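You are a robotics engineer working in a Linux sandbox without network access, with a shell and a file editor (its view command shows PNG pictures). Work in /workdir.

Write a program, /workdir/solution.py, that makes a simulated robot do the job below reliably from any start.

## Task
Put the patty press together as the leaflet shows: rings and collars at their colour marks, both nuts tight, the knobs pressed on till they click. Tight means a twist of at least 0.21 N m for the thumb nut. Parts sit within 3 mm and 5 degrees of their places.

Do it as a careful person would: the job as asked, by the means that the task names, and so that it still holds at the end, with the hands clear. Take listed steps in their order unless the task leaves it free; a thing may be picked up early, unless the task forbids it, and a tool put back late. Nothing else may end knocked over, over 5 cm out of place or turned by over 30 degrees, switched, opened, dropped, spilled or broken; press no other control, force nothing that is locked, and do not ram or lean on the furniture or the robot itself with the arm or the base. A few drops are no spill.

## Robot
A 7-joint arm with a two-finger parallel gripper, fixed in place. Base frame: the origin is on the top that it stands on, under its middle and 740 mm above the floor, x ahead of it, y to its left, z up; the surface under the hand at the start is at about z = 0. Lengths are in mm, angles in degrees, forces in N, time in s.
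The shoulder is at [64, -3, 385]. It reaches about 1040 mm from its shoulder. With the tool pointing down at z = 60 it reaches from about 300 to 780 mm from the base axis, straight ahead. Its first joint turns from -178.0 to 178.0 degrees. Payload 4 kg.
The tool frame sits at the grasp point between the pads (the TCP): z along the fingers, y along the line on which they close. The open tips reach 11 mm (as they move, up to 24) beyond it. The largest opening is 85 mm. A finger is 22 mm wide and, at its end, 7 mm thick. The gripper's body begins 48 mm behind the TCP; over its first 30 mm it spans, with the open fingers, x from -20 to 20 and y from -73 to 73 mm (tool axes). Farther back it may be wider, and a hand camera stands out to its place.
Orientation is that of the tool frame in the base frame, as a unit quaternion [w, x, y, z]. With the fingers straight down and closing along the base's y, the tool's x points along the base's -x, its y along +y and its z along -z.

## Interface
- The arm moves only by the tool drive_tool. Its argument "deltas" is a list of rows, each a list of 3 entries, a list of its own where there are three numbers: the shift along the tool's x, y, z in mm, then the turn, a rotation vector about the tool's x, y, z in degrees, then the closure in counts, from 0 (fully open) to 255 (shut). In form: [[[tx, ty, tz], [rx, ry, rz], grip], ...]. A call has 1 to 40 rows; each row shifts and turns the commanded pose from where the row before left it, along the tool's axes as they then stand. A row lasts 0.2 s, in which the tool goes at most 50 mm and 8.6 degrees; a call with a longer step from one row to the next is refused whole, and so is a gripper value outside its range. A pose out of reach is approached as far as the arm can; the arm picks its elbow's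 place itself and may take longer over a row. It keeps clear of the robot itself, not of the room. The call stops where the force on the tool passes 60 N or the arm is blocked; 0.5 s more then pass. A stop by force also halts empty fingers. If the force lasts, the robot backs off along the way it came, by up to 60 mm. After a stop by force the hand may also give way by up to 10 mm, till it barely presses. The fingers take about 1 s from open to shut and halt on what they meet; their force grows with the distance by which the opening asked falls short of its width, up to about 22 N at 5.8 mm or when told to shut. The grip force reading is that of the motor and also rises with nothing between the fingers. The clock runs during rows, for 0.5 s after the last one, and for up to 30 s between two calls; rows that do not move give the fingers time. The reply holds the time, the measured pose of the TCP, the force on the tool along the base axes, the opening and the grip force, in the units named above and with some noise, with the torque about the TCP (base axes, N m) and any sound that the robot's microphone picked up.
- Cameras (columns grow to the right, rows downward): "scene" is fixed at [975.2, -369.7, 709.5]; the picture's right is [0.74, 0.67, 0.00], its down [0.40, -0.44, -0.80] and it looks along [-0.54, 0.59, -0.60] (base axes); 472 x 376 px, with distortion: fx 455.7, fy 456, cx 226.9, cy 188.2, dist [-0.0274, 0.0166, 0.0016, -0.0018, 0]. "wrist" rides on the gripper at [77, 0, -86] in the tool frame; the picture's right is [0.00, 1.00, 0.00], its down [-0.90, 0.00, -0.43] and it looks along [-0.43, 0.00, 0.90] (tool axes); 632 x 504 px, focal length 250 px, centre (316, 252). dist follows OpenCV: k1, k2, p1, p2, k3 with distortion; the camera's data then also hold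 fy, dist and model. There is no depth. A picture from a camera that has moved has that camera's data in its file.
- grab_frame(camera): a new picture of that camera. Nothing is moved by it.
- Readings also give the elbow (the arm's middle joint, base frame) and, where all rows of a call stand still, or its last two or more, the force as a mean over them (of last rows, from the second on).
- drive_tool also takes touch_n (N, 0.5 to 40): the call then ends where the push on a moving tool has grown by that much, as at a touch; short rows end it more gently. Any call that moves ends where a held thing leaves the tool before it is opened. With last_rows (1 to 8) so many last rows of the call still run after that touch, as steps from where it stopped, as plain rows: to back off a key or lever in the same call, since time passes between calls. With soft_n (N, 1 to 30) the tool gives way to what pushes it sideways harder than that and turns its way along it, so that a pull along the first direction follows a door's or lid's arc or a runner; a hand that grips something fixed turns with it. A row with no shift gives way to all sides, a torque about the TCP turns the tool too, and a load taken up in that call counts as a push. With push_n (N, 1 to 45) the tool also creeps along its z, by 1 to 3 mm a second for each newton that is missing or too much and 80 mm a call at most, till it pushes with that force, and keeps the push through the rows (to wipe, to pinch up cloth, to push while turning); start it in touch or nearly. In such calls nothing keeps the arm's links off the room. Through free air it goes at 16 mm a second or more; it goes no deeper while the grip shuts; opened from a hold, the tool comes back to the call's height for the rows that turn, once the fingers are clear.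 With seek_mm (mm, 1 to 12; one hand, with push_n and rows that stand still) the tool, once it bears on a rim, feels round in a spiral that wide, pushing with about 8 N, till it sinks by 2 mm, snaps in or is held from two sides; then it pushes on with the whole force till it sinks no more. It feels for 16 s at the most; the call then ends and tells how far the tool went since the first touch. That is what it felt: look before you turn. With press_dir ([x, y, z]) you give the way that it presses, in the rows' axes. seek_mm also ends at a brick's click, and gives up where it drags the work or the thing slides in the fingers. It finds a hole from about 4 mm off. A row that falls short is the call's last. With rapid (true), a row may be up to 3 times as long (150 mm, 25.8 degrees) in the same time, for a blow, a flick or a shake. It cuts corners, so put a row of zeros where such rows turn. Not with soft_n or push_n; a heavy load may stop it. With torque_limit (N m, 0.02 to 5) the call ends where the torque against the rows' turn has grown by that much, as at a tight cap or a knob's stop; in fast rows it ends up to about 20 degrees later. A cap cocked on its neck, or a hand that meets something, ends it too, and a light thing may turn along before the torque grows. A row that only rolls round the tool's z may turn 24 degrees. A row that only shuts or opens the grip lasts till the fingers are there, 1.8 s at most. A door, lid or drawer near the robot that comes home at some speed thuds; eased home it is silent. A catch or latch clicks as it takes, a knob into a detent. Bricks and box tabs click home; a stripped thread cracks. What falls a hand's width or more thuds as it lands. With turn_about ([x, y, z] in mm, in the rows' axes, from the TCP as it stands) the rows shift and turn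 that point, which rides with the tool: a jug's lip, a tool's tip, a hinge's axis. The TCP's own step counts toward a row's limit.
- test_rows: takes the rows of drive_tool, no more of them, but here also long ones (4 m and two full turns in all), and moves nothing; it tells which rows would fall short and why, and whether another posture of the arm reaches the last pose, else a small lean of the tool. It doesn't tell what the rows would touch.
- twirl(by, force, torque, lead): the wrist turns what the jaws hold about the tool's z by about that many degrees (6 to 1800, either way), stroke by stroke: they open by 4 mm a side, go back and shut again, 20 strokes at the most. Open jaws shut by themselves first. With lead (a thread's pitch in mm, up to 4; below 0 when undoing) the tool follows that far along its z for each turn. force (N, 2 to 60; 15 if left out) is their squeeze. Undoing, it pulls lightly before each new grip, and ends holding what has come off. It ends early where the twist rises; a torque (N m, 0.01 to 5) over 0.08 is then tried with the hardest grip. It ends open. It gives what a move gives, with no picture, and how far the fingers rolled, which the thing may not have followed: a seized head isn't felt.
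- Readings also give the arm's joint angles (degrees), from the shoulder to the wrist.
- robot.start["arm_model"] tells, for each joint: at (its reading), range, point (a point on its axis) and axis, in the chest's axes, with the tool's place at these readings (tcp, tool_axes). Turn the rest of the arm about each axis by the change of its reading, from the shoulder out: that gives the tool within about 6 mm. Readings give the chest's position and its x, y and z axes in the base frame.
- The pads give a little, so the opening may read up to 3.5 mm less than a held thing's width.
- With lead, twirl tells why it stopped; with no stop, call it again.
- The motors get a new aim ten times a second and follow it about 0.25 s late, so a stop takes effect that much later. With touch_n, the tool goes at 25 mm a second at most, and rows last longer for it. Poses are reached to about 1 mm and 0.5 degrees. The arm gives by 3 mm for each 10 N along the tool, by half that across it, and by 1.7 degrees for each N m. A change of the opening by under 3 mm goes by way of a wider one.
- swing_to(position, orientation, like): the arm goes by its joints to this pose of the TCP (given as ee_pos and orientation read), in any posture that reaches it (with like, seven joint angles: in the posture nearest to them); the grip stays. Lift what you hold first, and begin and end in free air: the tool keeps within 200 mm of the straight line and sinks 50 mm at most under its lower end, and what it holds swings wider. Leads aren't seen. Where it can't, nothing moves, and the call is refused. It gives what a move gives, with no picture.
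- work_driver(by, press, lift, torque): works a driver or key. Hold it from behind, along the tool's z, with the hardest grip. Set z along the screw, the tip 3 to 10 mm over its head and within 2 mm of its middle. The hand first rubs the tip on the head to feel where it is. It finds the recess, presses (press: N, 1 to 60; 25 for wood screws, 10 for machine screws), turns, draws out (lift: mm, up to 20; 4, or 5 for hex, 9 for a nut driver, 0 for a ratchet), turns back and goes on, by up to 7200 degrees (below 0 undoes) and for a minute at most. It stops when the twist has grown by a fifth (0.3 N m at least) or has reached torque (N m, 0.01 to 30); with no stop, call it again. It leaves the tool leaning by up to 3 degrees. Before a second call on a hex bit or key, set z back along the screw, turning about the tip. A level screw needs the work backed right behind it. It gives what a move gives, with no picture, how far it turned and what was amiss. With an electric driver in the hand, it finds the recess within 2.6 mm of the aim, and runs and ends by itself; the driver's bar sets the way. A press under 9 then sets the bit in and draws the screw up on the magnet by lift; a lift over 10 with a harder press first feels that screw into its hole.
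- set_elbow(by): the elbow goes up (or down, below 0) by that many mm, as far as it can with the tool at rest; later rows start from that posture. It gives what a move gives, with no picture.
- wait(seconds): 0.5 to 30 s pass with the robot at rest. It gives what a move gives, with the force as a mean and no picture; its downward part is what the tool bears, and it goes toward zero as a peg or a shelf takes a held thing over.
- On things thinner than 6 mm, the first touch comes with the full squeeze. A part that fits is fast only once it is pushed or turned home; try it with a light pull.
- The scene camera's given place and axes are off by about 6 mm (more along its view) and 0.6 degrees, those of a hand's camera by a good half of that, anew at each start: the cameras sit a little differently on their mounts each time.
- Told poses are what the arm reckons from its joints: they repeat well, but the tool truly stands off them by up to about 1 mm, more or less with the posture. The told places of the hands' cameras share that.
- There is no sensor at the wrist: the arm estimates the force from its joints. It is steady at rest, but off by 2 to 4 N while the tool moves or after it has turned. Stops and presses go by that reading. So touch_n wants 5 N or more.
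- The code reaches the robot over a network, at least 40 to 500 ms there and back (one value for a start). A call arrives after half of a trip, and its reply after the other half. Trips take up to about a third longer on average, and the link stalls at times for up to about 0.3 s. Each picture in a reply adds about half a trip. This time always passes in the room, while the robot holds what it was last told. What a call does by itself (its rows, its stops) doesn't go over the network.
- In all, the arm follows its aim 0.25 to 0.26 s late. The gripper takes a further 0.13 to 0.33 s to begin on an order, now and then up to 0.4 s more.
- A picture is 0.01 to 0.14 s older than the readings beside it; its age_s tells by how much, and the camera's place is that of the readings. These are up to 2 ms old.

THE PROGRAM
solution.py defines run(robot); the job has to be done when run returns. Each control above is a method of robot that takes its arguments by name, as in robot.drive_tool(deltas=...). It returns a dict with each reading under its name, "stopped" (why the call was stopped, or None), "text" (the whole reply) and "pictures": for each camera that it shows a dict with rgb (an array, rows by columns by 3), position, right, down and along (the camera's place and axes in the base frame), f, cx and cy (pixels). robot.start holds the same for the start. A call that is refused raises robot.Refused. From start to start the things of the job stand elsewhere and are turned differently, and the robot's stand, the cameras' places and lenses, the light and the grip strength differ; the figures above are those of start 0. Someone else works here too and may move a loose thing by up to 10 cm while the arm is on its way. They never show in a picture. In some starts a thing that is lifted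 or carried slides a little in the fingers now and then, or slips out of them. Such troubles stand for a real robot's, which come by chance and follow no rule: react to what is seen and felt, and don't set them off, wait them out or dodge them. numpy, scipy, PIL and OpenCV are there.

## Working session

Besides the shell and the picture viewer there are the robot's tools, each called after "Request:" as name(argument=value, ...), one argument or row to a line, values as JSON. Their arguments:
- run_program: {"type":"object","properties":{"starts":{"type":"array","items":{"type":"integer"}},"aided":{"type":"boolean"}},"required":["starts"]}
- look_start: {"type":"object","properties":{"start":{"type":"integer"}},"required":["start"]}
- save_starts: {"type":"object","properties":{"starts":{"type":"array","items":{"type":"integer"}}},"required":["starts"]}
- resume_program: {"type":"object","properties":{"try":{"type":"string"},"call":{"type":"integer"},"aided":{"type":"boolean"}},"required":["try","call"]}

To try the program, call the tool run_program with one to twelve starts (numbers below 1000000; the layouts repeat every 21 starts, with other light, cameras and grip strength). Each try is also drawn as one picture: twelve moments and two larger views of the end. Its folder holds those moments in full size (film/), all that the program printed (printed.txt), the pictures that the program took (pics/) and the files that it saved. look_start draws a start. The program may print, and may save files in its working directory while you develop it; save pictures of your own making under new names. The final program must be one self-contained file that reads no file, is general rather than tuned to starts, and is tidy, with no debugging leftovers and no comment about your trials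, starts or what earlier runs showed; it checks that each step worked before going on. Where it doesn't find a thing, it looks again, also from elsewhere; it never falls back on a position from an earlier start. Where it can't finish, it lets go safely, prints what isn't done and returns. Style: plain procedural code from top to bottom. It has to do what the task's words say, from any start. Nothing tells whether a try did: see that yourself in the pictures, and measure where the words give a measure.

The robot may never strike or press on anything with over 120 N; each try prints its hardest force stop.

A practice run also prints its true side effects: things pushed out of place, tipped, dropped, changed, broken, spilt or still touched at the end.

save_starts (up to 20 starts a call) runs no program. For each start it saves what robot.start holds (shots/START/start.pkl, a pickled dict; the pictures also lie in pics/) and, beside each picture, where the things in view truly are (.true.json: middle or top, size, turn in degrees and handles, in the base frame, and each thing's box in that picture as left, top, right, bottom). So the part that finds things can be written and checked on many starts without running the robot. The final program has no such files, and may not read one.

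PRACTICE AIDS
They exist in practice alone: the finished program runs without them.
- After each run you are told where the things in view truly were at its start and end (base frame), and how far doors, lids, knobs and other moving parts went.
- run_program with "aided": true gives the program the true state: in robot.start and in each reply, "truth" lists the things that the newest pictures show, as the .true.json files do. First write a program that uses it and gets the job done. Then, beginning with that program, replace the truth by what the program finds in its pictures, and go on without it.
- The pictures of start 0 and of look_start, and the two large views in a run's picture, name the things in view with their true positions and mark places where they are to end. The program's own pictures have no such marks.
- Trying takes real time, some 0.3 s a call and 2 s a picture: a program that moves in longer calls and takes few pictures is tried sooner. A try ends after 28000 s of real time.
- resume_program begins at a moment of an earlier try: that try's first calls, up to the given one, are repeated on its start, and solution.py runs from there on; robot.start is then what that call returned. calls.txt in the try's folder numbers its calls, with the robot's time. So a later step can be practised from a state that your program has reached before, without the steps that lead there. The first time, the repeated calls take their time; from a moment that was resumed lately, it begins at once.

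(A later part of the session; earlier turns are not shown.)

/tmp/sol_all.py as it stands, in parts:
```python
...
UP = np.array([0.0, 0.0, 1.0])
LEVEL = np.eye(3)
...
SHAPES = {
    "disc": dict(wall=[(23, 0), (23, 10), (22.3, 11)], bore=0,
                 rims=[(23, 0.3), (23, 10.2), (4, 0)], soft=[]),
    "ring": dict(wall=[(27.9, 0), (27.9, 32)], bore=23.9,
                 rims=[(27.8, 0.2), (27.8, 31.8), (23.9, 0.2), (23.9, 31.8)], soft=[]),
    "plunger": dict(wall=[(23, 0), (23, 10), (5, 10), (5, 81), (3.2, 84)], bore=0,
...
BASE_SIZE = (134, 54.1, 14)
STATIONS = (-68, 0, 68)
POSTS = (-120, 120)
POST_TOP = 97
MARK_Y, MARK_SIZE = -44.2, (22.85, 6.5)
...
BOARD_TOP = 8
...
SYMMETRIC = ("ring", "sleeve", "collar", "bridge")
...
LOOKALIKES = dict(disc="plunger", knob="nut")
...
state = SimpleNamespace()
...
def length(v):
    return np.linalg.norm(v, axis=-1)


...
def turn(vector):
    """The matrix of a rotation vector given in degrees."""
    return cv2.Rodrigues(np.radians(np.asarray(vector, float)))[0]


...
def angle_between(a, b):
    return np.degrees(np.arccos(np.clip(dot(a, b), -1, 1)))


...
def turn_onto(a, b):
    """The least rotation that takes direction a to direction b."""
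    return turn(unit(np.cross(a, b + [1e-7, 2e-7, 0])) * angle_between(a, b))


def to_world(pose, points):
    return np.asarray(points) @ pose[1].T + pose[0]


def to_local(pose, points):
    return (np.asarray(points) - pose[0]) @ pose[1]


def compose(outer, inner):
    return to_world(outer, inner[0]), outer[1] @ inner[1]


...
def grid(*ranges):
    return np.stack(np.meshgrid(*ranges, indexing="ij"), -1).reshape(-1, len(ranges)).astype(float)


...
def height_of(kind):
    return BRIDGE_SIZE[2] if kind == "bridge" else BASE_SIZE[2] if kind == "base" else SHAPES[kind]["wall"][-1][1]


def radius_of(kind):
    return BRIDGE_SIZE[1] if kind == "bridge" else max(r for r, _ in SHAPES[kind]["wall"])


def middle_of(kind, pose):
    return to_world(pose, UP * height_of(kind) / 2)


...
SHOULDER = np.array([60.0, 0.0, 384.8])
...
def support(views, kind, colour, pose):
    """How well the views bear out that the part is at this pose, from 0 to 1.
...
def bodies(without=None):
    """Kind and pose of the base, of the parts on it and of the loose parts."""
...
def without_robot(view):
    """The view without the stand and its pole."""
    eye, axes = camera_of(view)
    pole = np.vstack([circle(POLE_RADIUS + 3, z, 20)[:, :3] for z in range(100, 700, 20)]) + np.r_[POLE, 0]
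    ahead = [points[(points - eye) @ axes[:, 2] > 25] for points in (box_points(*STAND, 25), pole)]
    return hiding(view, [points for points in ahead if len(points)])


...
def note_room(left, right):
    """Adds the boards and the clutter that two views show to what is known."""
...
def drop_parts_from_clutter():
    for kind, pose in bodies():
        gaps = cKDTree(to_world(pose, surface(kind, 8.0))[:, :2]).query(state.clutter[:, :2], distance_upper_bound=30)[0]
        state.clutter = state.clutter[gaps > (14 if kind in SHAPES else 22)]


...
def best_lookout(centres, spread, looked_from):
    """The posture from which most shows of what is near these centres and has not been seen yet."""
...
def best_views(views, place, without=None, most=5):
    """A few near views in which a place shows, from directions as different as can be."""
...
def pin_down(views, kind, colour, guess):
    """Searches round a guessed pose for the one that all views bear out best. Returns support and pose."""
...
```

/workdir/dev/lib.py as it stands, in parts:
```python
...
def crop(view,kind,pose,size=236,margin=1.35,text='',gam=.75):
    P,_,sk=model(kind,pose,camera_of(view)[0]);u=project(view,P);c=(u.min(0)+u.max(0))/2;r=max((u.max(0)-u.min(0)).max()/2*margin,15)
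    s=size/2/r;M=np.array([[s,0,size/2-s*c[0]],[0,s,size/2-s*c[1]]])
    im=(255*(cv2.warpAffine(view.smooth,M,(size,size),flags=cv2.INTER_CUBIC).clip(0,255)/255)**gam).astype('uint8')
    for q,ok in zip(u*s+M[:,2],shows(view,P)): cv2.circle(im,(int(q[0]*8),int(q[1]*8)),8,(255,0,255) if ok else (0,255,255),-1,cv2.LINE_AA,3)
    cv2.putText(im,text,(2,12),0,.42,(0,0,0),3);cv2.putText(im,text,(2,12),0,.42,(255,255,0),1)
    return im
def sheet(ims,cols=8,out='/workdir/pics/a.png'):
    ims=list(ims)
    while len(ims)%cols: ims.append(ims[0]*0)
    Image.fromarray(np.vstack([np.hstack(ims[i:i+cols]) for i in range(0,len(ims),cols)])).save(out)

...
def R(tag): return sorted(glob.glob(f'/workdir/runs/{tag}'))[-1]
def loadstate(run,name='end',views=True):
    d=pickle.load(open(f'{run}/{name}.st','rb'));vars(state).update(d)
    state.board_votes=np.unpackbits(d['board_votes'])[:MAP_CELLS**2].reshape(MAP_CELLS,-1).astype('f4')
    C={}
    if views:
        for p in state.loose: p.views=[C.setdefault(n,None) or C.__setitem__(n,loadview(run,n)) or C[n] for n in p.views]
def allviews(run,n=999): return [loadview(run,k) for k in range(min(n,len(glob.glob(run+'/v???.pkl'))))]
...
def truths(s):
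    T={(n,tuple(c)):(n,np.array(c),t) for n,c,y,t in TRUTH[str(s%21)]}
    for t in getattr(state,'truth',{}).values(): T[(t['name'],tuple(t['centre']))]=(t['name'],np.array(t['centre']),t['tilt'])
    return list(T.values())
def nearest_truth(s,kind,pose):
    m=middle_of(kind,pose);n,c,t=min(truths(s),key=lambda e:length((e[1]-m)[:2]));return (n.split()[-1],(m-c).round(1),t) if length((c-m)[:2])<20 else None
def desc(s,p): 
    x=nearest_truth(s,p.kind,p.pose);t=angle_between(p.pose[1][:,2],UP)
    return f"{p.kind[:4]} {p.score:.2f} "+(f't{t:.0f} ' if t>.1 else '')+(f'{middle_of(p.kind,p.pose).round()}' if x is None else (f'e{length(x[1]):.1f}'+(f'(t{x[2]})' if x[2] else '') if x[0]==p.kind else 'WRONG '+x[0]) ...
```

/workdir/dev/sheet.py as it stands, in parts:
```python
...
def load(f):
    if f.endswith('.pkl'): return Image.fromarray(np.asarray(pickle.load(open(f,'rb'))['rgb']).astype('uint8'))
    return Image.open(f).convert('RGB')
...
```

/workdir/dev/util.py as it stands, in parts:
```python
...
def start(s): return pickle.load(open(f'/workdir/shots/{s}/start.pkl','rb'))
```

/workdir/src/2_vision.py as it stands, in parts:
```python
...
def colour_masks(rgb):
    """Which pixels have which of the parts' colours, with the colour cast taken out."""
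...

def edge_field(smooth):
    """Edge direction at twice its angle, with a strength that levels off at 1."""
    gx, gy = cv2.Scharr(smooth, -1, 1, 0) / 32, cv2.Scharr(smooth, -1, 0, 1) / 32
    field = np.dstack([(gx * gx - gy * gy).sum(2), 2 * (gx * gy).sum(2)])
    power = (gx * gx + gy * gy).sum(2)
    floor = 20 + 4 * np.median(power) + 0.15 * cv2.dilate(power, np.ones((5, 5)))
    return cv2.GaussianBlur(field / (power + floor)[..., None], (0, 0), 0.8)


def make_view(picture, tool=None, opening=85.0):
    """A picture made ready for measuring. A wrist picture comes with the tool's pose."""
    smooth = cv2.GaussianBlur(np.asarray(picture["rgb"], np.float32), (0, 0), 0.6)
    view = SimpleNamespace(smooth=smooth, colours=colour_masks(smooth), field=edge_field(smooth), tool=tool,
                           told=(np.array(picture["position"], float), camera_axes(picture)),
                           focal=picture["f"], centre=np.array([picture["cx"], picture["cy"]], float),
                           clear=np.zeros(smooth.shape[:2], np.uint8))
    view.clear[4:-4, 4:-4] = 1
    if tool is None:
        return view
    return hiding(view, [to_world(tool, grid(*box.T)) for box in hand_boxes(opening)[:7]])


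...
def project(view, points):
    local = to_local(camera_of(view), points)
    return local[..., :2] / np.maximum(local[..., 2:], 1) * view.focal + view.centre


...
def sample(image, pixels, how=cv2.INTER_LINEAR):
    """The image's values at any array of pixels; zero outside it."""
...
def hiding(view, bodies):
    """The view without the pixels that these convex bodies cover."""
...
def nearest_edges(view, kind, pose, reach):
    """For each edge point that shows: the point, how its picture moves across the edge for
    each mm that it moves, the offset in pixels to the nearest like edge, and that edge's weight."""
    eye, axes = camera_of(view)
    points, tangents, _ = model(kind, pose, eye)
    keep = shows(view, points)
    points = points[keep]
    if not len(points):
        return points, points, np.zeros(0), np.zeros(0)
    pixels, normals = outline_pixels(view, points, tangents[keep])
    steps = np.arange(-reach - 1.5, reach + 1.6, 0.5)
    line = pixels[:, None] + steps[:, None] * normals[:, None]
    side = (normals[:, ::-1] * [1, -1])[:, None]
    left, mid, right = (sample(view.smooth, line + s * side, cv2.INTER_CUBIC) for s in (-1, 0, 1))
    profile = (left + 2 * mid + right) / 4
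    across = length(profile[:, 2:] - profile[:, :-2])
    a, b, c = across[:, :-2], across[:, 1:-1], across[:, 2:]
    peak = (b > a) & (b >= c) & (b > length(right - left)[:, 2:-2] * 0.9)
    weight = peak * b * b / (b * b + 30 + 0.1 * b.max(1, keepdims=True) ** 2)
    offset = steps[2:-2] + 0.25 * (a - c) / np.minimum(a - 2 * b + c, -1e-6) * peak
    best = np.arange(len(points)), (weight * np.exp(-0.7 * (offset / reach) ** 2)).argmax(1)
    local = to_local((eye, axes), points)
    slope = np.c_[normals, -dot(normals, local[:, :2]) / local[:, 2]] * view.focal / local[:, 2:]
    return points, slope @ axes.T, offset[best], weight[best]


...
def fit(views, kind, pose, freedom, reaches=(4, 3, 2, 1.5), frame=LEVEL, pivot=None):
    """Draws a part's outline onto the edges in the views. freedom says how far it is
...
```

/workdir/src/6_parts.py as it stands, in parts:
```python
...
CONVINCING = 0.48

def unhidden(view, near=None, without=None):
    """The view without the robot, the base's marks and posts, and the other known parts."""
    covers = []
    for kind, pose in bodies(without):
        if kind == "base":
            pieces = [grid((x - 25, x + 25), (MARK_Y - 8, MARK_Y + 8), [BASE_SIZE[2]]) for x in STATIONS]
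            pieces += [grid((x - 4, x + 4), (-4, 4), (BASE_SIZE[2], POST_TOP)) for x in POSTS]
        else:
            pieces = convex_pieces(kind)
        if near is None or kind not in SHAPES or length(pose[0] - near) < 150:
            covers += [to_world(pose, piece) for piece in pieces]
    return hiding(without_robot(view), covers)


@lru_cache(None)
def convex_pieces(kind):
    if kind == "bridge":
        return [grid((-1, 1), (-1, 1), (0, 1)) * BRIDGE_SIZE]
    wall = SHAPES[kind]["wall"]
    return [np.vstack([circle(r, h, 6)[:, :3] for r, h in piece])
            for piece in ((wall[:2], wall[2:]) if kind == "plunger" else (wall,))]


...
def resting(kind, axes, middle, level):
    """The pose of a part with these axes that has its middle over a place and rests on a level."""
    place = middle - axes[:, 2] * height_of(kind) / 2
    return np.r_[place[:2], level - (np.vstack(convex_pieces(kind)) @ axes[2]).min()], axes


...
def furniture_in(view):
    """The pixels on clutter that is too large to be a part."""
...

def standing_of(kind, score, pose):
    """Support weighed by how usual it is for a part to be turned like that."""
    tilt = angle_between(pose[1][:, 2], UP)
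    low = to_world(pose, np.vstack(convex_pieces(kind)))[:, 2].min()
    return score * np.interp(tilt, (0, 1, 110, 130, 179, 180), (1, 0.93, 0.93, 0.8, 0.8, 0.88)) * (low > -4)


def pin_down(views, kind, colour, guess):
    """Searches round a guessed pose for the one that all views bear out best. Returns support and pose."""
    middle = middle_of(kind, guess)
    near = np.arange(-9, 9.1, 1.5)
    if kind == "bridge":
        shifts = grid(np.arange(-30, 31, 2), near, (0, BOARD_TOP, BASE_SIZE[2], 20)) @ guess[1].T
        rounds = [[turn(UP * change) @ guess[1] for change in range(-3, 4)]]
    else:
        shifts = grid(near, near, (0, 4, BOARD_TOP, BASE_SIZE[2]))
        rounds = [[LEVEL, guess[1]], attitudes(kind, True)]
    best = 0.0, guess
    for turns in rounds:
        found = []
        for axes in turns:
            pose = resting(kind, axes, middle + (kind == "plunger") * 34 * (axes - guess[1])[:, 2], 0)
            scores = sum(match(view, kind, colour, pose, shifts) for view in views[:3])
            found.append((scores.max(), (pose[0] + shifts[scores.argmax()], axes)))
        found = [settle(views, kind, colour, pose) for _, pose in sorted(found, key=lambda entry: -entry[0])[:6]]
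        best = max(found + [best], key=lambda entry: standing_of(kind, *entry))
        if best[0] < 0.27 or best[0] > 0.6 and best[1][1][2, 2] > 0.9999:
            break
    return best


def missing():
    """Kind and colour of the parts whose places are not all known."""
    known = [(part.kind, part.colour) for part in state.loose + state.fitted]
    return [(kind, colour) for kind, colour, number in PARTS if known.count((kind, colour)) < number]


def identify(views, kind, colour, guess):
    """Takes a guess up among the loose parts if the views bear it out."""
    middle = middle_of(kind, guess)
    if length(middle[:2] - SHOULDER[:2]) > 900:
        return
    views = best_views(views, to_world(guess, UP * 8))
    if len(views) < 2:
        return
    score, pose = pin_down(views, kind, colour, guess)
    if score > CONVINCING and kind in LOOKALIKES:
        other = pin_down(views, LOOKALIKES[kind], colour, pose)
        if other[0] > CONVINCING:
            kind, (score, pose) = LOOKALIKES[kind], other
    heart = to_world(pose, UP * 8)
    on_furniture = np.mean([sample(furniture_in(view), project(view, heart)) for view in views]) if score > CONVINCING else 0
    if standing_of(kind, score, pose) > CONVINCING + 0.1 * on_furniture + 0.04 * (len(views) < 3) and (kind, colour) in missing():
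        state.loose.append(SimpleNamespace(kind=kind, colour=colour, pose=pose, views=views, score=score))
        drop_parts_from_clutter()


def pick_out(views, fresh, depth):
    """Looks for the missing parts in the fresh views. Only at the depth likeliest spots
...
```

```bash
cd /workdir/dev && cat > t9.py <<'E'
from lib import *
for s in range(21):
    r=R(f'01[56]_start{s}');loadstate(r,views=False)
    print(s,len(state.loose),' | '.join(desc(s,p) for p in state.loose))
E
python t9.py
```

```text
0 20 ring 0.51 e0.5 | plun 0.50 e0.2 | disc 0.77 e0.6 | disc 0.65 e0.6 | slee 0.61 e1.2 | nut 0.69 [540. 308.  16.] | knob 0.59 [596. 238.  21.] | knob 0.61 e1.5 | coll 0.59 e1.8 | coll 0.59 e1.6 | coll 0.61 e1.7 | brid 0.65 e1.2 | slee 0.80 e1.7 | nut 0.60 [603. 323.  16.] | knob 0.64 [655. 267.  21.] | ring 0.58 e0.4 | plun 0.60 e1.5 | ring 0.67 e0.9 | plun 0.57 t3 e2.2 | disc 0.72 e1.1
1 20 ring 0.63 e1.7 | ring 0.59 e2.4 | plun 0.55 e2.9 | disc 0.66 e1.8 | disc 0.70 e1.2 | slee 0.62 e0.8 | slee 0.79 t0 e1.7 | nut 0.66 e2.1 | knob 0.61 e2.9 | knob 0.58 e1.9 | knob 0.61 e2.7 | coll 0.57 e1.2 | brid 0.75 e3.0 | nut 0.59 t2 e2.5 | coll 0.71 t30 e2.0(t30) | coll 0.79 e4.7 | ring 0.66 e1.2 | plun 0.53 e1.5 | disc 0.63 e2.3 | plun 0.61 e2.8
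2 19 ring 0.62 e1.0 | ring 0.54 e0.9 | plun 0.53 t1 e1.6 | disc 0.67 e0.9 | disc 0.63 e1.4 | slee 0.62 e1.6 | nut 0.57 [ 624. -150.   16.] | nut 0.51 [ 715. -117.   16.] | knob 0.64 [ 626. -216.   21.] | knob 0.54 [ 550. -172.   21.] | coll 0.72 e1.2 | coll 0.66 e1.6 | brid 0.63 e1.5 | slee 0.60 e1.2 | knob 0.63 [ 663. -285.   21.] | coll 0.67 e0.7 | ring 0.68 e0.4 | plun 0.64 e0.3 | disc 0.77 e1.1
3 20 ring 0.63 e1.3 | plun 0.64 t0 e1.7 | disc 0.69 e0.6 | disc 0.72 e1.5 | plun 0.67 t1 e1.8 | plun 0.57 e1.9 | slee 0.73 e0.6 | nut 0.62 [484. 446.   8.] | knob 0.73 [566. 283.  21.] | knob 0.71 [509. 334.  21.] | coll 0.64 t32 e0.6(t31) | brid 0.70 e0.9 | slee 0.71 e0.7 | knob 0.68 [672. 345.  21.] | coll 0.71 e0.7 | coll 0.76 e0.9 | ring 0.72 e0.9 | ring 0.51 e1.2 | disc 0.69 e0.8 | nut 0.52 t38 [577. 481.  11.]
4 19 ring 0.67 e0.4 | plun 0.63 e0.8 | disc 0.71 e1.3 | disc 0.72 WRONG plunger | disc 0.68 e0.6 | slee 0.72 e0.4 | nut 0.65 [481. 274.  16.] | nut 0.64 [535. 355.  16.] | knob 0.67 e0.7 | knob 0.67 [546. 239.  21.] | knob 0.63 [607. 240.  21.] | coll 0.68 t30 e1.1(t30) | coll 0.70 e0.5 | coll 0.66 e0.4 | ring 0.72 t15 e0.6(t16) | ring 0.59 e0.2 | plun 0.56 e0.3 | slee 0.69 e0.7 | brid 0.66 e0.4
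5 20 ring 0.69 e0.9 | ring 0.65 e0.6 | plun 0.63 e1.6 | disc 0.67 e0.9 | disc 0.67 e1.0 | disc 0.73 t2 e1.8 | slee 0.70 e1.4 | slee 0.74 e0.5 | nut 0.57 [588. 381.  16.] | nut 0.61 t38 [496. 422.  11.] | knob 0.71 [536. 316.  21.] | knob 0.60 [595. 290.  21.] | knob 0.72 [642. 270.  21.] | coll 0.59 e0.9 | brid 0.73 e0.7 | coll 0.57 e0.6 | coll 0.77 e1.2 | plun 0.66 t1 e1.7 | ring 0.75 e0.5 | plun 0.60 e0.9
6 20 ring 0.66 e0.3 | ring 0.64 e0.4 | disc 0.78 e0.8 | slee 0.65 e0.9 | slee 0.78 e0.4 | nut 0.66 [386. 392.   8.] | knob 0.72 e0.4 | knob 0.71 [546. 290.  21.] | nut 0.71 [570. 454.  16.] | coll 0.70 e0.6 | coll 0.77 e0.4 | coll 0.73 e0.4 | brid 0.68 e1.3 | knob 0.65 [607. 290.  21.] | ring 0.68 e0.5 | plun 0.60 t1 e2.7 | plun 0.64 e0.5 | plun 0.59 e0.9 | disc 0.73 e0.8 | disc 0.69 e1.0
7 20 ring 0.69 e0.4 | plun 0.63 e0.5 | disc 0.74 e0.6 | disc 0.69 e1.7 | plun 0.61 e0.0 | nut 0.69 [560. 360.  16.] | nut 0.65 [468. 380.  16.] | knob 0.67 [485. 290.  21.] | knob 0.69 [546. 290.  21.] | knob 0.73 [606. 309.  21.] | coll 0.73 e0.7 | coll 0.68 e0.6 | coll 0.74 e0.4 | brid 0.73 e0.1 | slee 0.74 e0.7 | ring 0.67 e0.4 | plun 0.63 e0.2 | ring 0.78 t9 e0.9(t10) | disc 0.76 e0.9 | slee 0.72 e1.1
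8 20 ring 0.57 e0.4 | plun 0.51 e0.3 | disc 0.73 e0.7 | disc 0.72 e0.9 | slee 0.67 e0.2 | slee 0.63 e1.1 | nut 0.61 [610. 361.  16.] | nut 0.60 t43 [503. 475.  11.] | knob 0.59 [585. 305.  21.] | knob 0.60 e0.9 | coll 0.56 e0.1 | coll 0.73 e0.4 | knob 0.58 [674. 338.  21.] | coll 0.68 e0.3 | ring 0.72 e0.5 | ring 0.51 e0.3 | plun 0.58 e1.2 | plun 0.56 e1.3 | disc 0.72 e0.7 | brid 0.65 e1.2
9 20 ring 0.66 e0.1 | ring 0.66 e0.4 | plun 0.59 t0 e2.1 | plun 0.65 e2.0 | disc 0.72 e0.9 | disc 0.76 e1.2 | nut 0.69 e1.0 | nut 0.66 [749. -90.  16.] | knob 0.66 e1.1 | knob 0.65 e1.2 | knob 0.70 e1.1 | coll 0.69 e1.3 | coll 0.72 e1.2 | brid 0.63 e1.7 | slee 0.73 e1.5 | coll 0.76 e0.4 | ring 0.72 e0.6 | plun 0.54 e1.3 | disc 0.76 e1.1 | slee 0.66 t90 e2.2(t90)
10 20 ring 0.67 e0.7 | plun 0.67 t0 e1.4 | disc 0.81 e1.2 | disc 0.77 e0.9 | plun 0.57 e0.4 | slee 0.74 e0.7 | nut 0.69 [584. 347.  16.] | nut 0.68 [523. 468.  16.] | knob 0.72 [535. 289.  21.] | knob 0.64 [646. 273.  21.] | knob 0.70 [596. 289.  21.] | coll 0.69 e0.9 | brid 0.75 e1.0 | coll 0.76 e1.2 | ring 0.77 e0.6 | ring 0.70 e0.5 | plun 0.65 e0.3 | disc 0.76 e0.9 | slee 0.78 e1.0 | coll 0.71 e1.2
11 20 ring 0.62 e0.6 | plun 0.58 e1.4 | disc 0.65 e0.9 | disc 0.67 e1.1 | slee 0.66 e0.4 | nut 0.69 [630. 365.  16.] | nut 0.63 [540. 359.  16.] | knob 0.71 [596. 289.  21.] | knob 0.63 [516. 271.  21.] | knob 0.73 [657. 289.  21.] | brid 0.53 e1.4 | coll 0.53 t89 e1.4(t90) | coll 0.68 e0.9 | coll 0.60 e0.9 | ring 0.68 e0.2 | ring 0.55 e1.3 | disc 0.76 e1.2 | plun 0.60 e0.4 | slee 0.70 t89 [ 48. 527.  21.] | plun 0.60 t15 e1.0(t17)
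12 20 ring 0.61 e1.9 | ring 0.49 e0.7 | plun 0.55 t1 e2.4 | disc 0.53 e1.4 | disc 0.72 e1.0 | slee 0.49 e1.6 | nut 0.54 [ 22. 611.   8.] | knob 0.52 e1.3 | coll 0.52 t28 e3.0(t30) | coll 0.62 e2.1 | coll 0.49 t29 e0.9(t30) | brid 0.56 e2.2 | nut 0.63 [122. 718.  16.] | knob 0.69 e0.9 | knob 0.75 t3 e2.1 | ring 0.69 e1.0 | plun 0.58 e2.0 | plun 0.52 e0.5 | disc 0.67 e0.7 | slee 0.60 e2.8
13 20 ring 0.67 e0.6 | plun 0.62 e0.6 | disc 0.64 e0.9 | disc 0.61 e0.6 | slee 0.78 e0.4 | nut 0.64 [463. 382.   8.] | nut 0.67 t3 [571. 402.  15.] | knob 0.66 [596. 290.  21.] | knob 0.64 [489. 251.  13.] | knob 0.66 [657. 290.  21.] | coll 0.65 e0.2 | coll 0.71 e0.4 | coll 0.67 e0.0 | brid 0.69 e1.9 | ring 0.72 t1 e1.6 | ring 0.56 e0.4 | plun 0.63 e0.9 | disc 0.70 t2 e2.6 | plun 0.56 e0.6 | slee 0.63 e0.5
14 20 ring 0.62 e0.7 | plun 0.62 t0 e1.9 | disc 0.74 e0.7 | plun 0.66 e0.9 | slee 0.79 e0.9 | slee 0.74 e1.0 | nut 0.71 [610. 360.  16.] | nut 0.71 [518. 402.  16.] | knob 0.69 [660. 300.  21.] | knob 0.72 [596. 290.  21.] | knob 0.68 e0.6 | coll 0.70 t89 e0.8(t90) | coll 0.76 e0.4 | coll 0.71 e0.5 | ring 0.54 e1.0 | plun 0.66 e1.4 | disc 0.75 e1.1 | disc 0.79 e1.2 | ring 0.76 e0.8 | brid 0.75 e0.4
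15 19 ring 0.54 e0.7 | ring 0.56 t1 e1.0 | plun 0.64 e0.3 | disc 0.69 e0.9 | disc 0.67 e0.8 | slee 0.74 e0.2 | nut 0.60 [489. 339.  16.] | nut 0.66 [404. 321.  16.] | knob 0.70 [489. 248.  21.] | knob 0.64 e0.8 | coll 0.61 e0.4 | brid 0.60 e1.2 | slee 0.68 e0.2 | knob 0.65 [550. 229.  21.] | coll 0.69 e0.3 | coll 0.69 e0.4 | ring 0.69 e0.6 | plun 0.51 e1.0 | disc 0.70 e0.8
16 19 ring 0.71 e0.5 | ring 0.68 t1 e1.4 | disc 0.68 e1.1 | disc 0.72 t1 e1.7 | slee 0.73 e0.6 | nut 0.64 [552. 361.  16.] | nut 0.70 t8 [447. 480.   9.] | coll 0.73 e0.6 | slee 0.73 e0.7 | knob 0.67 [571. 278.  21.] | knob 0.67 e0.7 | knob 0.67 e0.9 | coll 0.74 e0.6 | coll 0.74 e0.7 | ring 0.75 e1.3 | plun 0.69 e1.4 | plun 0.70 e1.6 | disc 0.77 t3 e2.4 | brid 0.71 e0.9
17 20 ring 0.68 e0.3 | plun 0.63 t0 e1.1 | disc 0.76 e0.7 | disc 0.73 e0.6 | slee 0.70 e0.9 | nut 0.67 [592. 416.  16.] | nut 0.58 [507. 348.  16.] | knob 0.71 [664. 305.  21.] | knob 0.66 e0.5 | coll 0.75 e0.2 | brid 0.69 e0.5 | slee 0.71 e0.4 | knob 0.64 [586. 248.  21.] | coll 0.73 e0.1 | coll 0.69 t9 e1.4 | ring 0.65 e0.3 | plun 0.69 e0.9 | disc 0.73 e4.5 | ring 0.76 t10 e1.4(t11) | plun 0.62 t12 e1.0(t13)
18 20 ring 0.63 t1 e1.2 | plun 0.54 e0.7 | plun 0.58 e5.2 | disc 0.72 e1.4 | disc 0.75 e1.1 | disc 0.70 e1.2 | slee 0.60 t65 e0.9(t65) | nut 0.62 [550. 383.  16.] | nut 0.64 [590. 455.  16.] | knob 0.70 e1.4 | knob 0.60 t67 e1.2(t67) | coll 0.70 e1.1 | slee 0.72 e1.0 | knob 0.73 [656. 289.  21.] | coll 0.70 e1.2 | coll 0.67 e0.9 | ring 0.72 e1.0 | ring 0.70 e1.0 | plun 0.57 e2.1 | brid 0.71 e1.5
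19 20 ring 0.72 e0.4 | plun 0.60 e0.2 | nut 0.72 [615. 358.  16.] | knob 0.73 [598. 289.  21.] | knob 0.72 e0.4 | coll 0.58 t89 e0.6(t90) | coll 0.67 t32 e1.1(t33) | brid 0.72 e0.9 | nut 0.71 [569. 384.  16.] | knob 0.75 [653. 265.  21.] | coll 0.75 e1.0 | ring 0.72 e0.2 | ring 0.61 e0.3 | plun 0.69 e0.5 | disc 0.72 e0.5 | disc 0.70 e0.8 | plun 0.67 e0.8 | disc 0.72 t1 e2.0 | slee 0.73 e0.7 | slee 0.58 t87 e2.9(t90)
20 20 ring 0.61 e0.4 | plun 0.55 e1.3 | disc 0.70 e0.8 | disc 0.61 e1.1 | disc 0.70 t5 e1.8 | nut 0.64 [528. 351.  16.] | nut 0.61 [600. 292.  16.] | knob 0.61 [548. 208.  21.] | knob 0.69 [596. 240.  21.] | brid 0.58 e1.0 | slee 0.65 e2.6 | knob 0.70 [657. 240.  21.] | coll 0.60 t1 e1.5 | coll 0.69 t6 e1.9 | coll 0.66 e0.6 | slee 0.53 t1 e1.8 | ring 0.64 e2.7 | ring 0.60 t2 e1.5 | plun 0.52 e1.0 | plun 0.61 t1 e2.0
```

```bash
cd /workdir/dev && cat > t10.py <<'E'
from lib import *
ims=[]
for s in (2,4,15,16):
    r=R(f'01[56]_start{s}');loadstate(r,views=False);V=allviews(r)
    if s==4: state.loose=[p for p in state.loose if not (p.kind=='disc' and nearest_truth(s,p.kind,p.pose)[0]!='disc')]
    done=[]
    for n,c,t in truths(s):
        if n.endswith('plunger') and not any(p.kind=='plunger' and length((middle_of(p.kind,p.pose)-c)[:2])<20 for p in state.loose) and not any(length(c-d)<5 for d in done):
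            done.append(c)
            g=(np.r_[c[:2],c[2]-42],LEVEL);W=best_views(V,g[0]+UP*8)
            sc,p=pin_down(W,'plunger','pale',g);print(s,c,t,[v.n for v in W],sc,middle_of('plunger',p),angle_between(p[1][:,2],UP), pin_down(W,'disc','pale',g)[0])
            ims+=[crop(v,'plunger',p,text=f'{s} {v.n} {support([v],"plunger","pale",p):.2f}') for v in W]
            while len(ims)%5: ims.append(ims[0]*0)
sheet(ims,5)
E
python t10.py
```

```text
2 [220. 377.  47.] 21 [34, 19, 25, 12, 33] 0.2518574167785647 [225.41 370.25  55.21] 4.413744779397231 0.5547351251327007
4 [ 89. 403.  50.] 0 [11, 4, 13, 23, 8] 0.6751403878453661 [ 88.96 403.57  50.  ] 3.4150945850063763e-06 0.7188301874524649
15 [-267.  381.   42.] 0 [16, 23, 15, 11, 24] 0.3635803644483547 [-268.51  381.51   42.  ] 1.3713635377634418e-05 0.5750930505167022
16 [-211.  446.   47.] 20 [16, 28, 36, 15, 35] 0.6152279671693676 [-212.46  446.08   48.38] 19.53008289206877 0.7200858792047415
```

View /workdir/pics/a.png

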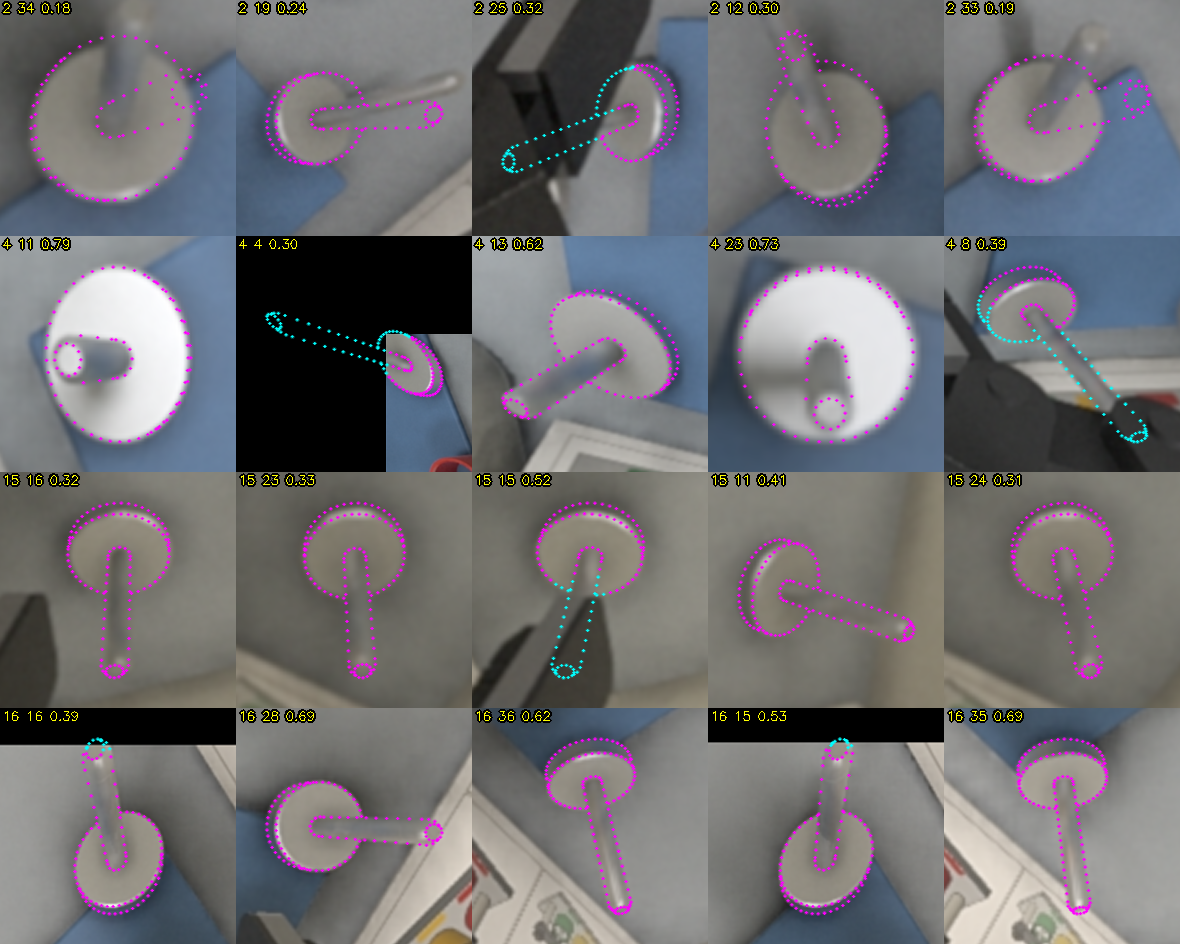

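```bash
cd /workdir/dev && cat > t11.py <<'E'
from lib import *
for s in map(int,sys.argv[1:]):
    r=R(f'01[56]_start{s}');loadstate(r,views=False);V=allviews(r,22);out=[]
    gx=cv2.Scharr(V[5].smooth,-1,1,0)/32
    for p in state.loose:
        if p.kind in('disc','plunger','nut','knob'):
            W=best_views(V,to_world(p.pose,UP*8),p)
            a,b=('disc','plunger') if p.kind in('disc','plunger') else ('knob','nut')
            sa,pa=pin_down(W,a,p.colour,p.pose);sb,pb=pin_down(W,b,p.colour,pa)
            out.append(f'{p.kind[0]}{sa*100:.0f}/{sb*100:.0f}')
    print(s,f'n{np.median((gx*gx).sum(2)):.2f}',*sorted(out),flush=True)
E
(OMP_NUM_THREADS=1 python t11.py 0 1 2 3 4 5 6 7 8 9 10 > /tmp/o1 & OMP_NUM_THREADS=1 python t11.py 11 12 13 14 15 16 17 18 19 20 > /tmp/o2; wait; cat /tmp/o1 /tmp/o2)
```

```text
0 n0.66 d65/16 d72/8 d77/14 k60/11 k60/16 k62/12 n36/47 n47/60 p48/50 p59/60 p69/57
1 n2.49 d63/24 d66/25 d70/36 k54/12 k61/22 k62/19 n45/60 n49/66 p52/53 p60/53 p64/61
2 n1.18 d65/16 d72/17 d74/16 k57/12 k59/9 k63/11 n38/52 n44/57 p50/53 p61/60
3 n2.50 d69/13 d69/14 d73/24 k68/17 k71/16 k73/15 n28/56 n46/62 p58/56 p60/64 p60/66
4 n0.64 d65/65 d67/16 d73/14 k64/12 k67/19 k68/9 n47/63 n54/66 p59/61 p60/51
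5 n1.12 d67/29 d68/15 d69/20 k57/10 k64/11 k68/13 n44/57 n44/63 p54/56 p56/60 p57/64
6 n0.99 d69/17 d73/13 d78/22 k69/19 k72/14 k73/9 n40/67 n57/71 p58/59 p63/59 p70/62
7 n0.78 d71/12 d74/16 d75/17 k67/19 k69/22 k73/10 n51/65 n55/69 p59/60 p62/63 p68/66
8 n0.84 d72/20 d72/23 d75/15 k62/8 k65/13 k67/10 n28/57 n54/63 p52/51 p63/61 p68/65
9 n0.79 d71/13 d72/20 d76/34 k66/12 k66/7 k72/6 n53/68 n59/69 p56/54 p59/59 p63/63
10 n2.48 d76/19 d76/22 d81/10 k66/19 k71/18 k72/12 n53/68 n55/70 p56/57 p64/66 p67/65
11 n2.44 d65/8 d70/9 d75/10 k66/13 k71/18 k71/20 n49/68 n51/64 p58/58 p60/60 p61/60
12 n1.18 d56/20 d67/14 d72/19 k52/12 k63/13 k66/12 n35/54 n56/59 p48/43 p57/53 p60/58
13 n0.59 d61/2 d64/16 d70/10 k65/13 k66/16 k66/22 n47/67 n49/67 p58/62 p62/60 p64/64
14 n1.74 d74/23 d75/20 d79/23 k68/17 k70/18 k72/16 n56/71 n57/72 p58/62 p63/65 p64/66
15 n0.93 d64/13 d66/11 d72/11 k68/10 k68/17 k73/16 n52/68 n54/66 p54/55 p60/64
16 n0.85 d72/15 d78/18 d80/15 k64/14 k65/13 k69/8 n41/74 n60/73 p59/62 p65/65
17 n3.07 d70/13 d73/24 d73/25 k66/16 k67/15 k71/16 n52/58 n55/66 p58/59 p63/61 p72/69
18 n2.48 d70/21 d72/20 d75/18 k60/16 k72/16 k73/17 n47/62 n50/64 p55/46 p61/57 p63/50
19 n0.61 d70/17 d72/16 d72/22 k72/8 k74/6 k75/6 n55/72 n58/71 p57/60 p61/66 p68/69
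20 n0.89 d61/5 d70/12 d70/7 k61/9 k69/10 k70/12 n44/62 n48/65 p54/52 p55/61 p57/55
```

```bash
cd /workdir && cat > /tmp/ed.py <<'E'
import re,sys
def rep(f,a,b,n=1):
    f='/workdir/src/'+f;s=open(f).read();assert s.count(a)>=1,(f,a);assert n!=1 or s.count(a)==1,('many',a);open(f,'w').write(s.replace(a,b))
def setdef(f,name,text):
    f='/workdir/src/'+f;s=open(f).read();m=re.search(r'^(@.*\n)?def '+name+r'\(.*?(?=\n\n\n|\Z)'.replace('.*?','(?s:.*?)'),s,re.M);assert m,name
    t=text.strip('\n');open(f,'w').write(s[:m.start()]+t+s[m.end():] if t else s[:m.start()]+s[m.end()+3:])
E
cp /tmp/ed.py dev/ed.py; cd dev && python - <<'E'
from ed import *
setdef('2_vision.py','edge_field','''
def edge_field(smooth):
    """Edge direction at twice its angle, with a strength that levels off at 1,
    and the squared contrast of an edge that just stands out from the grain."""
    gx, gy = cv2.Scharr(smooth, -1, 1, 0) / 32, cv2.Scharr(smooth, -1, 0, 1) / 32
    field = np.dstack([(gx * gx - gy * gy).sum(2), 2 * (gx * gy).sum(2)])
    power = (gx * gx + gy * gy).sum(2)
    faint = 7 + 3 * np.median(power)
    floor = 1.3 * faint + 0.15 * cv2.dilate(power, np.ones((5, 5)))
    return cv2.GaussianBlur(field / (power + floor)[..., None], (0, 0), 0.8), faint
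''')
rep('2_vision.py','''colours=colour_masks(smooth), field=edge_field(smooth), tool=tool,''','''colours=colour_masks(smooth), tool=tool,''')
rep('2_vision.py','''    view.clear[4:-4, 4:-4] = 1
''','''    view.field, view.faint = edge_field(smooth)
    view.clear[4:-4, 4:-4] = 1
''')
rep('2_vision.py','(b * b + 30 +','(b * b + view.faint +')
setdef('6_parts.py','unhidden','''
def unhidden(view, near=None, without=None):
    """The view without the robot, the base's marks and posts, and the other known parts."""
    return hiding(without_robot(view), [to_world(pose, piece) for kind, pose in bodies(without)
                                        if near is None or kind not in SHAPES or length(pose[0] - near) < 150
                                        for piece in convex_pieces(kind)])
''')
rep('6_parts.py','''def convex_pieces(kind):
''','''def convex_pieces(kind):
    if kind == "base":
        return ([grid((x - 25, x + 25), (MARK_Y - 8, MARK_Y + 8), [BASE_SIZE[2]]) for x in STATIONS]
                + [grid((x - 4, x + 4), (-4, 4), (BASE_SIZE[2], POST_TOP)) for x in POSTS])
''')
setdef('6_parts.py','settle','''
def span_of(kind, pose):
    """The heights of a part's lowest and highest point."""
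    heights = to_world(pose, np.vstack(convex_pieces(kind)))[:, 2]
    return heights.min(), heights.max()


def flipped(kind, pose):
    return compose(pose, (UP * height_of(kind), turn([180, 0, 0])))


def settle(views, kind, colour, pose):
    """Fits a loose part, and stands it flat on table, board or base where the views allow that.
    Returns support and pose."""
    pose = fit(views, kind, pose, [4, 4, 4] + ([2, 2, 4] if kind == "bridge" else [12, 12, 12]), (4, 3, 3, 2, 1.5))
    score = support(views, kind, colour, pose)
    vertical = UP * np.sign(pose[1][2, 2])
    tilt = angle_between(pose[1][:, 2], vertical)
    if tilt < (np.degrees(BOARD_TOP * 0.42 / radius_of(kind)) if kind in SHAPES else 1.5):
        middle, axes = middle_of(kind, pose), turn_onto(pose[1][:, 2], vertical) @ pose[1]
        low = middle[2] - height_of(kind) / 2
        levels = [z for z in (0, BOARD_TOP, BASE_SIZE[2]) if abs(z - low) < 5.5 and (z < 14 or over_base(middle))]
        flats = [fit(views, kind, resting(kind, axes, middle, z), [4, 4, 0 if levels else 4, 0, 0, 4], (3, 2, 1.5))
                 for z in levels or [low]]
        flat = max([(support(views, kind, colour, flat), flat) for flat in flats], key=lambda entry: entry[0])
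        if flat[0] > (0.8 if tilt < 7 else 0.9) * score:
            return flat
    return score, pose


def over_base(place):
    return (np.abs(to_local(state.base, place)) < BASE_SIZE)[:2].all()
''')
setdef('6_parts.py','standing_of','''
def standing_of(kind, score, pose):
    """Support weighed by how usual it is for a part to be turned like that."""
    tilt = angle_between(pose[1][:, 2], UP)
    tilt = min(tilt, 180 - tilt) if kind in SYMMETRIC else tilt
    usual = np.interp(tilt, (0, 0.1, 6, 9, 110, 130, 179.9, 180), (1, 0.83, 0.83, 0.93, 0.93, 0.8, 0.8, 0.88))
    return score * usual * (span_of(kind, pose)[0] > -4)
''')
rep('6_parts.py','best[1][1][2, 2] > 0.9999:','best[1][1][2, 2] > 0.999999:')
setdef('6_parts.py','identify','''
def recognise(views, kind, colour, guess):
    """What is at a guessed pose, be it the guessed kind or its lookalike: kind, support and pose."""
    score, pose = pin_down(views, kind, colour, guess)
    for plain, marked in LOOKALIKES.items():
        if kind == marked and score < CONVINCING:
            kind, (score, pose) = plain, pin_down(views, plain, colour, guess)
        if kind == plain and score > 0.4:
            other = pin_down(views, marked, colour, pose)
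            if other[0] > max(0.4, 0.68 * score):
                return marked, max(other[0], (score + other[0]) / 2), other[1]
    return kind, score, pose


def identify(views, kind, colour, guess):
    """Takes a guess up among the loose parts if the views bear it out."""
    views = best_views(views, to_world(guess, UP * 8))
    if len(views) < 2 or length(middle_of(kind, guess)[:2] - SHOULDER[:2]) > 900:
        return
    kind, score, pose = recognise(views, kind, colour, guess)
    if score > CONVINCING and (kind, colour) in missing():
        on_furniture = np.mean([sample(furniture_in(view), project(view, to_world(pose, UP * 8))) for view in views])
        if standing_of(kind, score, pose) > CONVINCING + 0.12 * on_furniture + 0.04 * (len(views) < 3):
            state.loose.append(SimpleNamespace(kind=kind, colour=colour, pose=pose, views=views, score=score))
            drop_parts_from_clutter()
''')
setdef('6_parts.py','refine','''
def forget(part):
    state.loose = [other for other in state.loose if other is not part]
    state.fitted = [other for other in state.fitted if other is not part]
''')
setdef('6_parts.py','search','''
def search(wanted, views, near=None, patience=16):
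    """Looks from one place after another until none of the wanted kinds and colours is missing.
    What has been found is measured again with the later views, and struck off if they belie it."""
    known = len(state.loose)
    pick_out(views, views[::2], 3 if near is None else 20)
    for count in range(1, patience + 2):
        if not set(wanted) & set(missing()) or count % 4 == 1:
            for part in state.loose[known:]:
                forget(part)
                identify(views, part.kind, part.colour, part.pose)
            pick_out(views, views[-8::2] if count > 4 else [], 8 * count)
        if not set(wanted) & set(missing()) or count > patience:
            return
        close = near is not None and count < 6
        centres = [near] if close else [pose[0] for _, pose in bodies()] + state.visited
        travel(best_lookout(centres, 25 + 15 * count if close else 100, [view.tool for view in views[::2]]))
        views += look_twice()
        pick_out(views, views[-1:], 20 if close else 4)
''')
E
cat > t8.py <<'E'
from lib import *
class Done(Exception): pass
for s in map(int,sys.argv[1:]):
    r=R(f'01[56]_start{s}');loadstate(r,views=False);state.loose=[];state.fitted=[];state.clutter=np.zeros((0,3));V=allviews(r,27);t=time.time()
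    for k in range(0,len(V)):
        if 35<length(V[k].tool[0]-V[k+1].tool[0])<45: break
    V=V[k:];n=[0]
    def look_twice():
        if n[0]+2>len(V): raise Done
        n[0]+=2;note_room(*V[n[0]-2:n[0]]);return V[n[0]-2:n[0]]
    travel=best_lookout=lambda *a:None
    try: search(missing(),sum([look_twice() for _ in range(4)],[]))
    except Done: print('ran out',end=' ')
    D=[desc(s,p) for p in state.loose]
    print(s,n,len(V),f'{time.time()-t:.0f}s',missing(),'min %.2f'%min(p.score for p in state.loose),' | '.join(d for d in D if ' t' in d or 'WR' in d or any(f' e{k}' in d for k in range(2,10))),flush=True)
    for p in state.loose: p.views=[v.n for v in p.views]
    d=pickle.load(open(r+'/end.st','rb'));d.update(loose=state.loose,clutter=state.clutter);pickle.dump(d,open(r+'/re.st','wb'))
E
cat > par.sh <<'E'
#!/bin/bash
# usage: par.sh script args...  (splits args over two processes)
s=$1; shift; a=(); b=(); i=0
for x in "$@"; do if (( i < ($#+1)/2 )); then a+=($x); else b+=($x); fi; i=$((i+1)); done
export OMP_NUM_THREADS=1 OPENBLAS_NUM_THREADS=1
python $s "${a[@]}" > /tmp/o1 2>&1 & python $s "${b[@]}" > /tmp/o2 2>&1; wait; cat /tmp/o1 /tmp/o2
E
chmod +x par.sh; ./par.sh t8.py $(seq 0 20)
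```

```text
Traceback (most recent call last):
  File "/tmp/sol_all.py", line 710, in swing
    note(state.robot.swing_to(position=place.tolist(), orientation=[w, x, y, z], like=joints.tolist()))
         ^^^^^^^^^^^
AttributeError: 'types.SimpleNamespace' object has no attribute 'robot'

During handling of the above exception, another exception occurred:

Traceback (most recent call last):
  File "/workdir/dev/t8.py", line 12, in <module>
    try: search(missing(),sum([look_twice() for _ in range(4)],[]))
         ~~~~~~^^^^^^^^^^^^^^^^^^^^^^^^^^^^^^^^^^^^^^^^^^^^^^^^^^^^
  File "/tmp/sol_all.py", line 1146, in search
    travel(best_lookout(centres, 25 + 15 * count if close else 100, [view.tool for view in views[::2]]))
    ~~~~~~^^^^^^^^^^^^^^^^^^^^^^^^^^^^^^^^^^^^^^^^^^^^^^^^^^^^^^^^^^^^^^^^^^^^^^^^^^^^^^^^^^^^^^^^^^^^^^
  File "/tmp/sol_all.py", line 765, in travel
    if all(swing(leg) for leg in legs):
       ~~~^^^^^^^^^^^^^^^^^^^^^^^^^^^^
  File "/tmp/sol_all.py", line 765, in <genexpr>
    if all(swing(leg) for leg in legs):
           ~~~~~^^^^^
  File "/tmp/sol_all.py", line 711, in swing
    except state.robot.Refused:
           ^^^^^^^^^^^
AttributeError: 'types.SimpleNamespace' object has no attribute 'robot'
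Traceback (most recent call last):
  File "/tmp/sol_all.py", line 710, in swing
    note(state.robot.swing_to(position=place.tolist(), orientation=[w, x, y, z], like=joints.tolist()))
         ^^^^^^^^^^^
AttributeError: 'types.SimpleNamespace' object has no attribute 'robot'

During handling of the above exception, another exception occurred:

Traceback (most recent call last):
  File "/workdir/dev/t8.py", line 12, in <module>
    try: search(missing(),sum([look_twice() for _ in range(4)],[]))
         ~~~~~~^^^^^^^^^^^^^^^^^^^^^^^^^^^^^^^^^^^^^^^^^^^^^^^^^^^^
  File "/tmp/sol_all.py", line 1146, in search
    travel(best_lookout(centres, 25 + 15 * count if close else 100, [view.tool for view in views[::2]]))
    ~~~~~~^^^^^^^^^^^^^^^^^^^^^^^^^^^^^^^^^^^^^^^^^^^^^^^^^^^^^^^^^^^^^^^^^^^^^^^^^^^^^^^^^^^^^^^^^^^^^^
  File "/tmp/sol_all.py", line 765, in travel
    if all(swing(leg) for leg in legs):
       ~~~^^^^^^^^^^^^^^^^^^^^^^^^^^^^
  File "/tmp/sol_all.py", line 765, in <genexpr>
    if all(swing(leg) for leg in legs):
           ~~~~~^^^^^
  File "/tmp/sol_all.py", line 711, in swing
    except state.robot.Refused:
           ^^^^^^^^^^^
AttributeError: 'types.SimpleNamespace' object has no attribute 'robot'
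```

```bash
cd /workdir/dev && sed -i 's/^    travel=best_lookout=lambda \*a:None/    import lib;lib.travel=lib.best_lookout=lambda *a:None;lib.look_twice=look_twice/' t8.py && ./par.sh t8.py $(seq 0 20)
```

```text
0 [16] 16 21s [] min 0.49 plun 0.58 e2.0
1 [14] 14 19s [] min 0.53 ring 0.59 e2.4 | plun 0.53 e2.9 | nut 0.66 e2.1 | knob 0.62 e2.8 | brid 0.75 e3.0 | nut 0.53 e2.9 | knob 0.62 e2.7 | coll 0.71 t30 e1.9(t30) | coll 0.78 e2.1 | disc 0.63 e2.3 | plun 0.61 e2.8
2 [14] 26 18s [] min 0.51 plun 0.54 t20 e1.3(t21)
3 [20] 20 23s [] min 0.51 coll 0.65 t30 e0.5(t31) | nut 0.55 t40 [577. 481.  12.]
4 [16] 26 21s [] min 0.56 coll 0.68 t31 e1.0(t30) | ring 0.74 t15 e0.7(t16)
5 [14] 14 17s [] min 0.57 nut 0.63 t39 [496. 422.  11.]
6 [16] 16 29s [] min 0.51 
7 [20] 20 43s [] min 0.62 ring 0.79 t9 e0.9(t10)
ran out 8 [26] 26 39s [('bridge', 'black')] min 0.52 nut 0.60 t43 [503. 475.  11.]
9 [16] 16 29s [] min 0.56 plun 0.61 t0 e2.1 | brid 0.70 e2.0 | slee 0.66 t90 e2.1(t90)
10 [16] 16 20s [] min 0.57 
11 [16] 18 23s [] min 0.53 coll 0.53 t91 e1.4(t90) | plun 0.63 t16 e1.3(t17) | slee 0.70 t89 [ 48. 527.  21.]
ran out 12 [16] 16 29s [('plunger', 'pale'), ('collar', 'green')] min 0.50 coll 0.52 t28 e3.0(t30) | coll 0.62 e2.1 | brid 0.58 e2.3 | plun 0.60 e2.0 | slee 0.61 e2.7
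13 [12] 16 16s [] min 0.50 
14 [16] 24 14s [] min 0.54 coll 0.68 t92 e0.7(t90)
15 [16] 26 19s [] min 0.49 
16 [16] 26 25s [] min 0.59 nut 0.74 t8 [448. 480.   9.] | plun 0.59 t19 e1.4(t20)
17 [16] 16 24s [] min 0.58 disc 0.73 e4.5 | ring 0.76 t10 e1.4(t11) | plun 0.62 t12 e1.0(t13)
18 [16] 16 34s [] min 0.51 slee 0.61 t65 e1.0(t65) | knob 0.60 t67 e1.2(t67)
19 [18] 18 41s [] min 0.58 coll 0.58 t91 e0.6(t90) | coll 0.69 t32 e0.9(t33) | slee 0.59 t93 e3.0(t90)
20 [16] 16 23s [] min 0.51 slee 0.67 e2.6 | ring 0.65 e2.7
```

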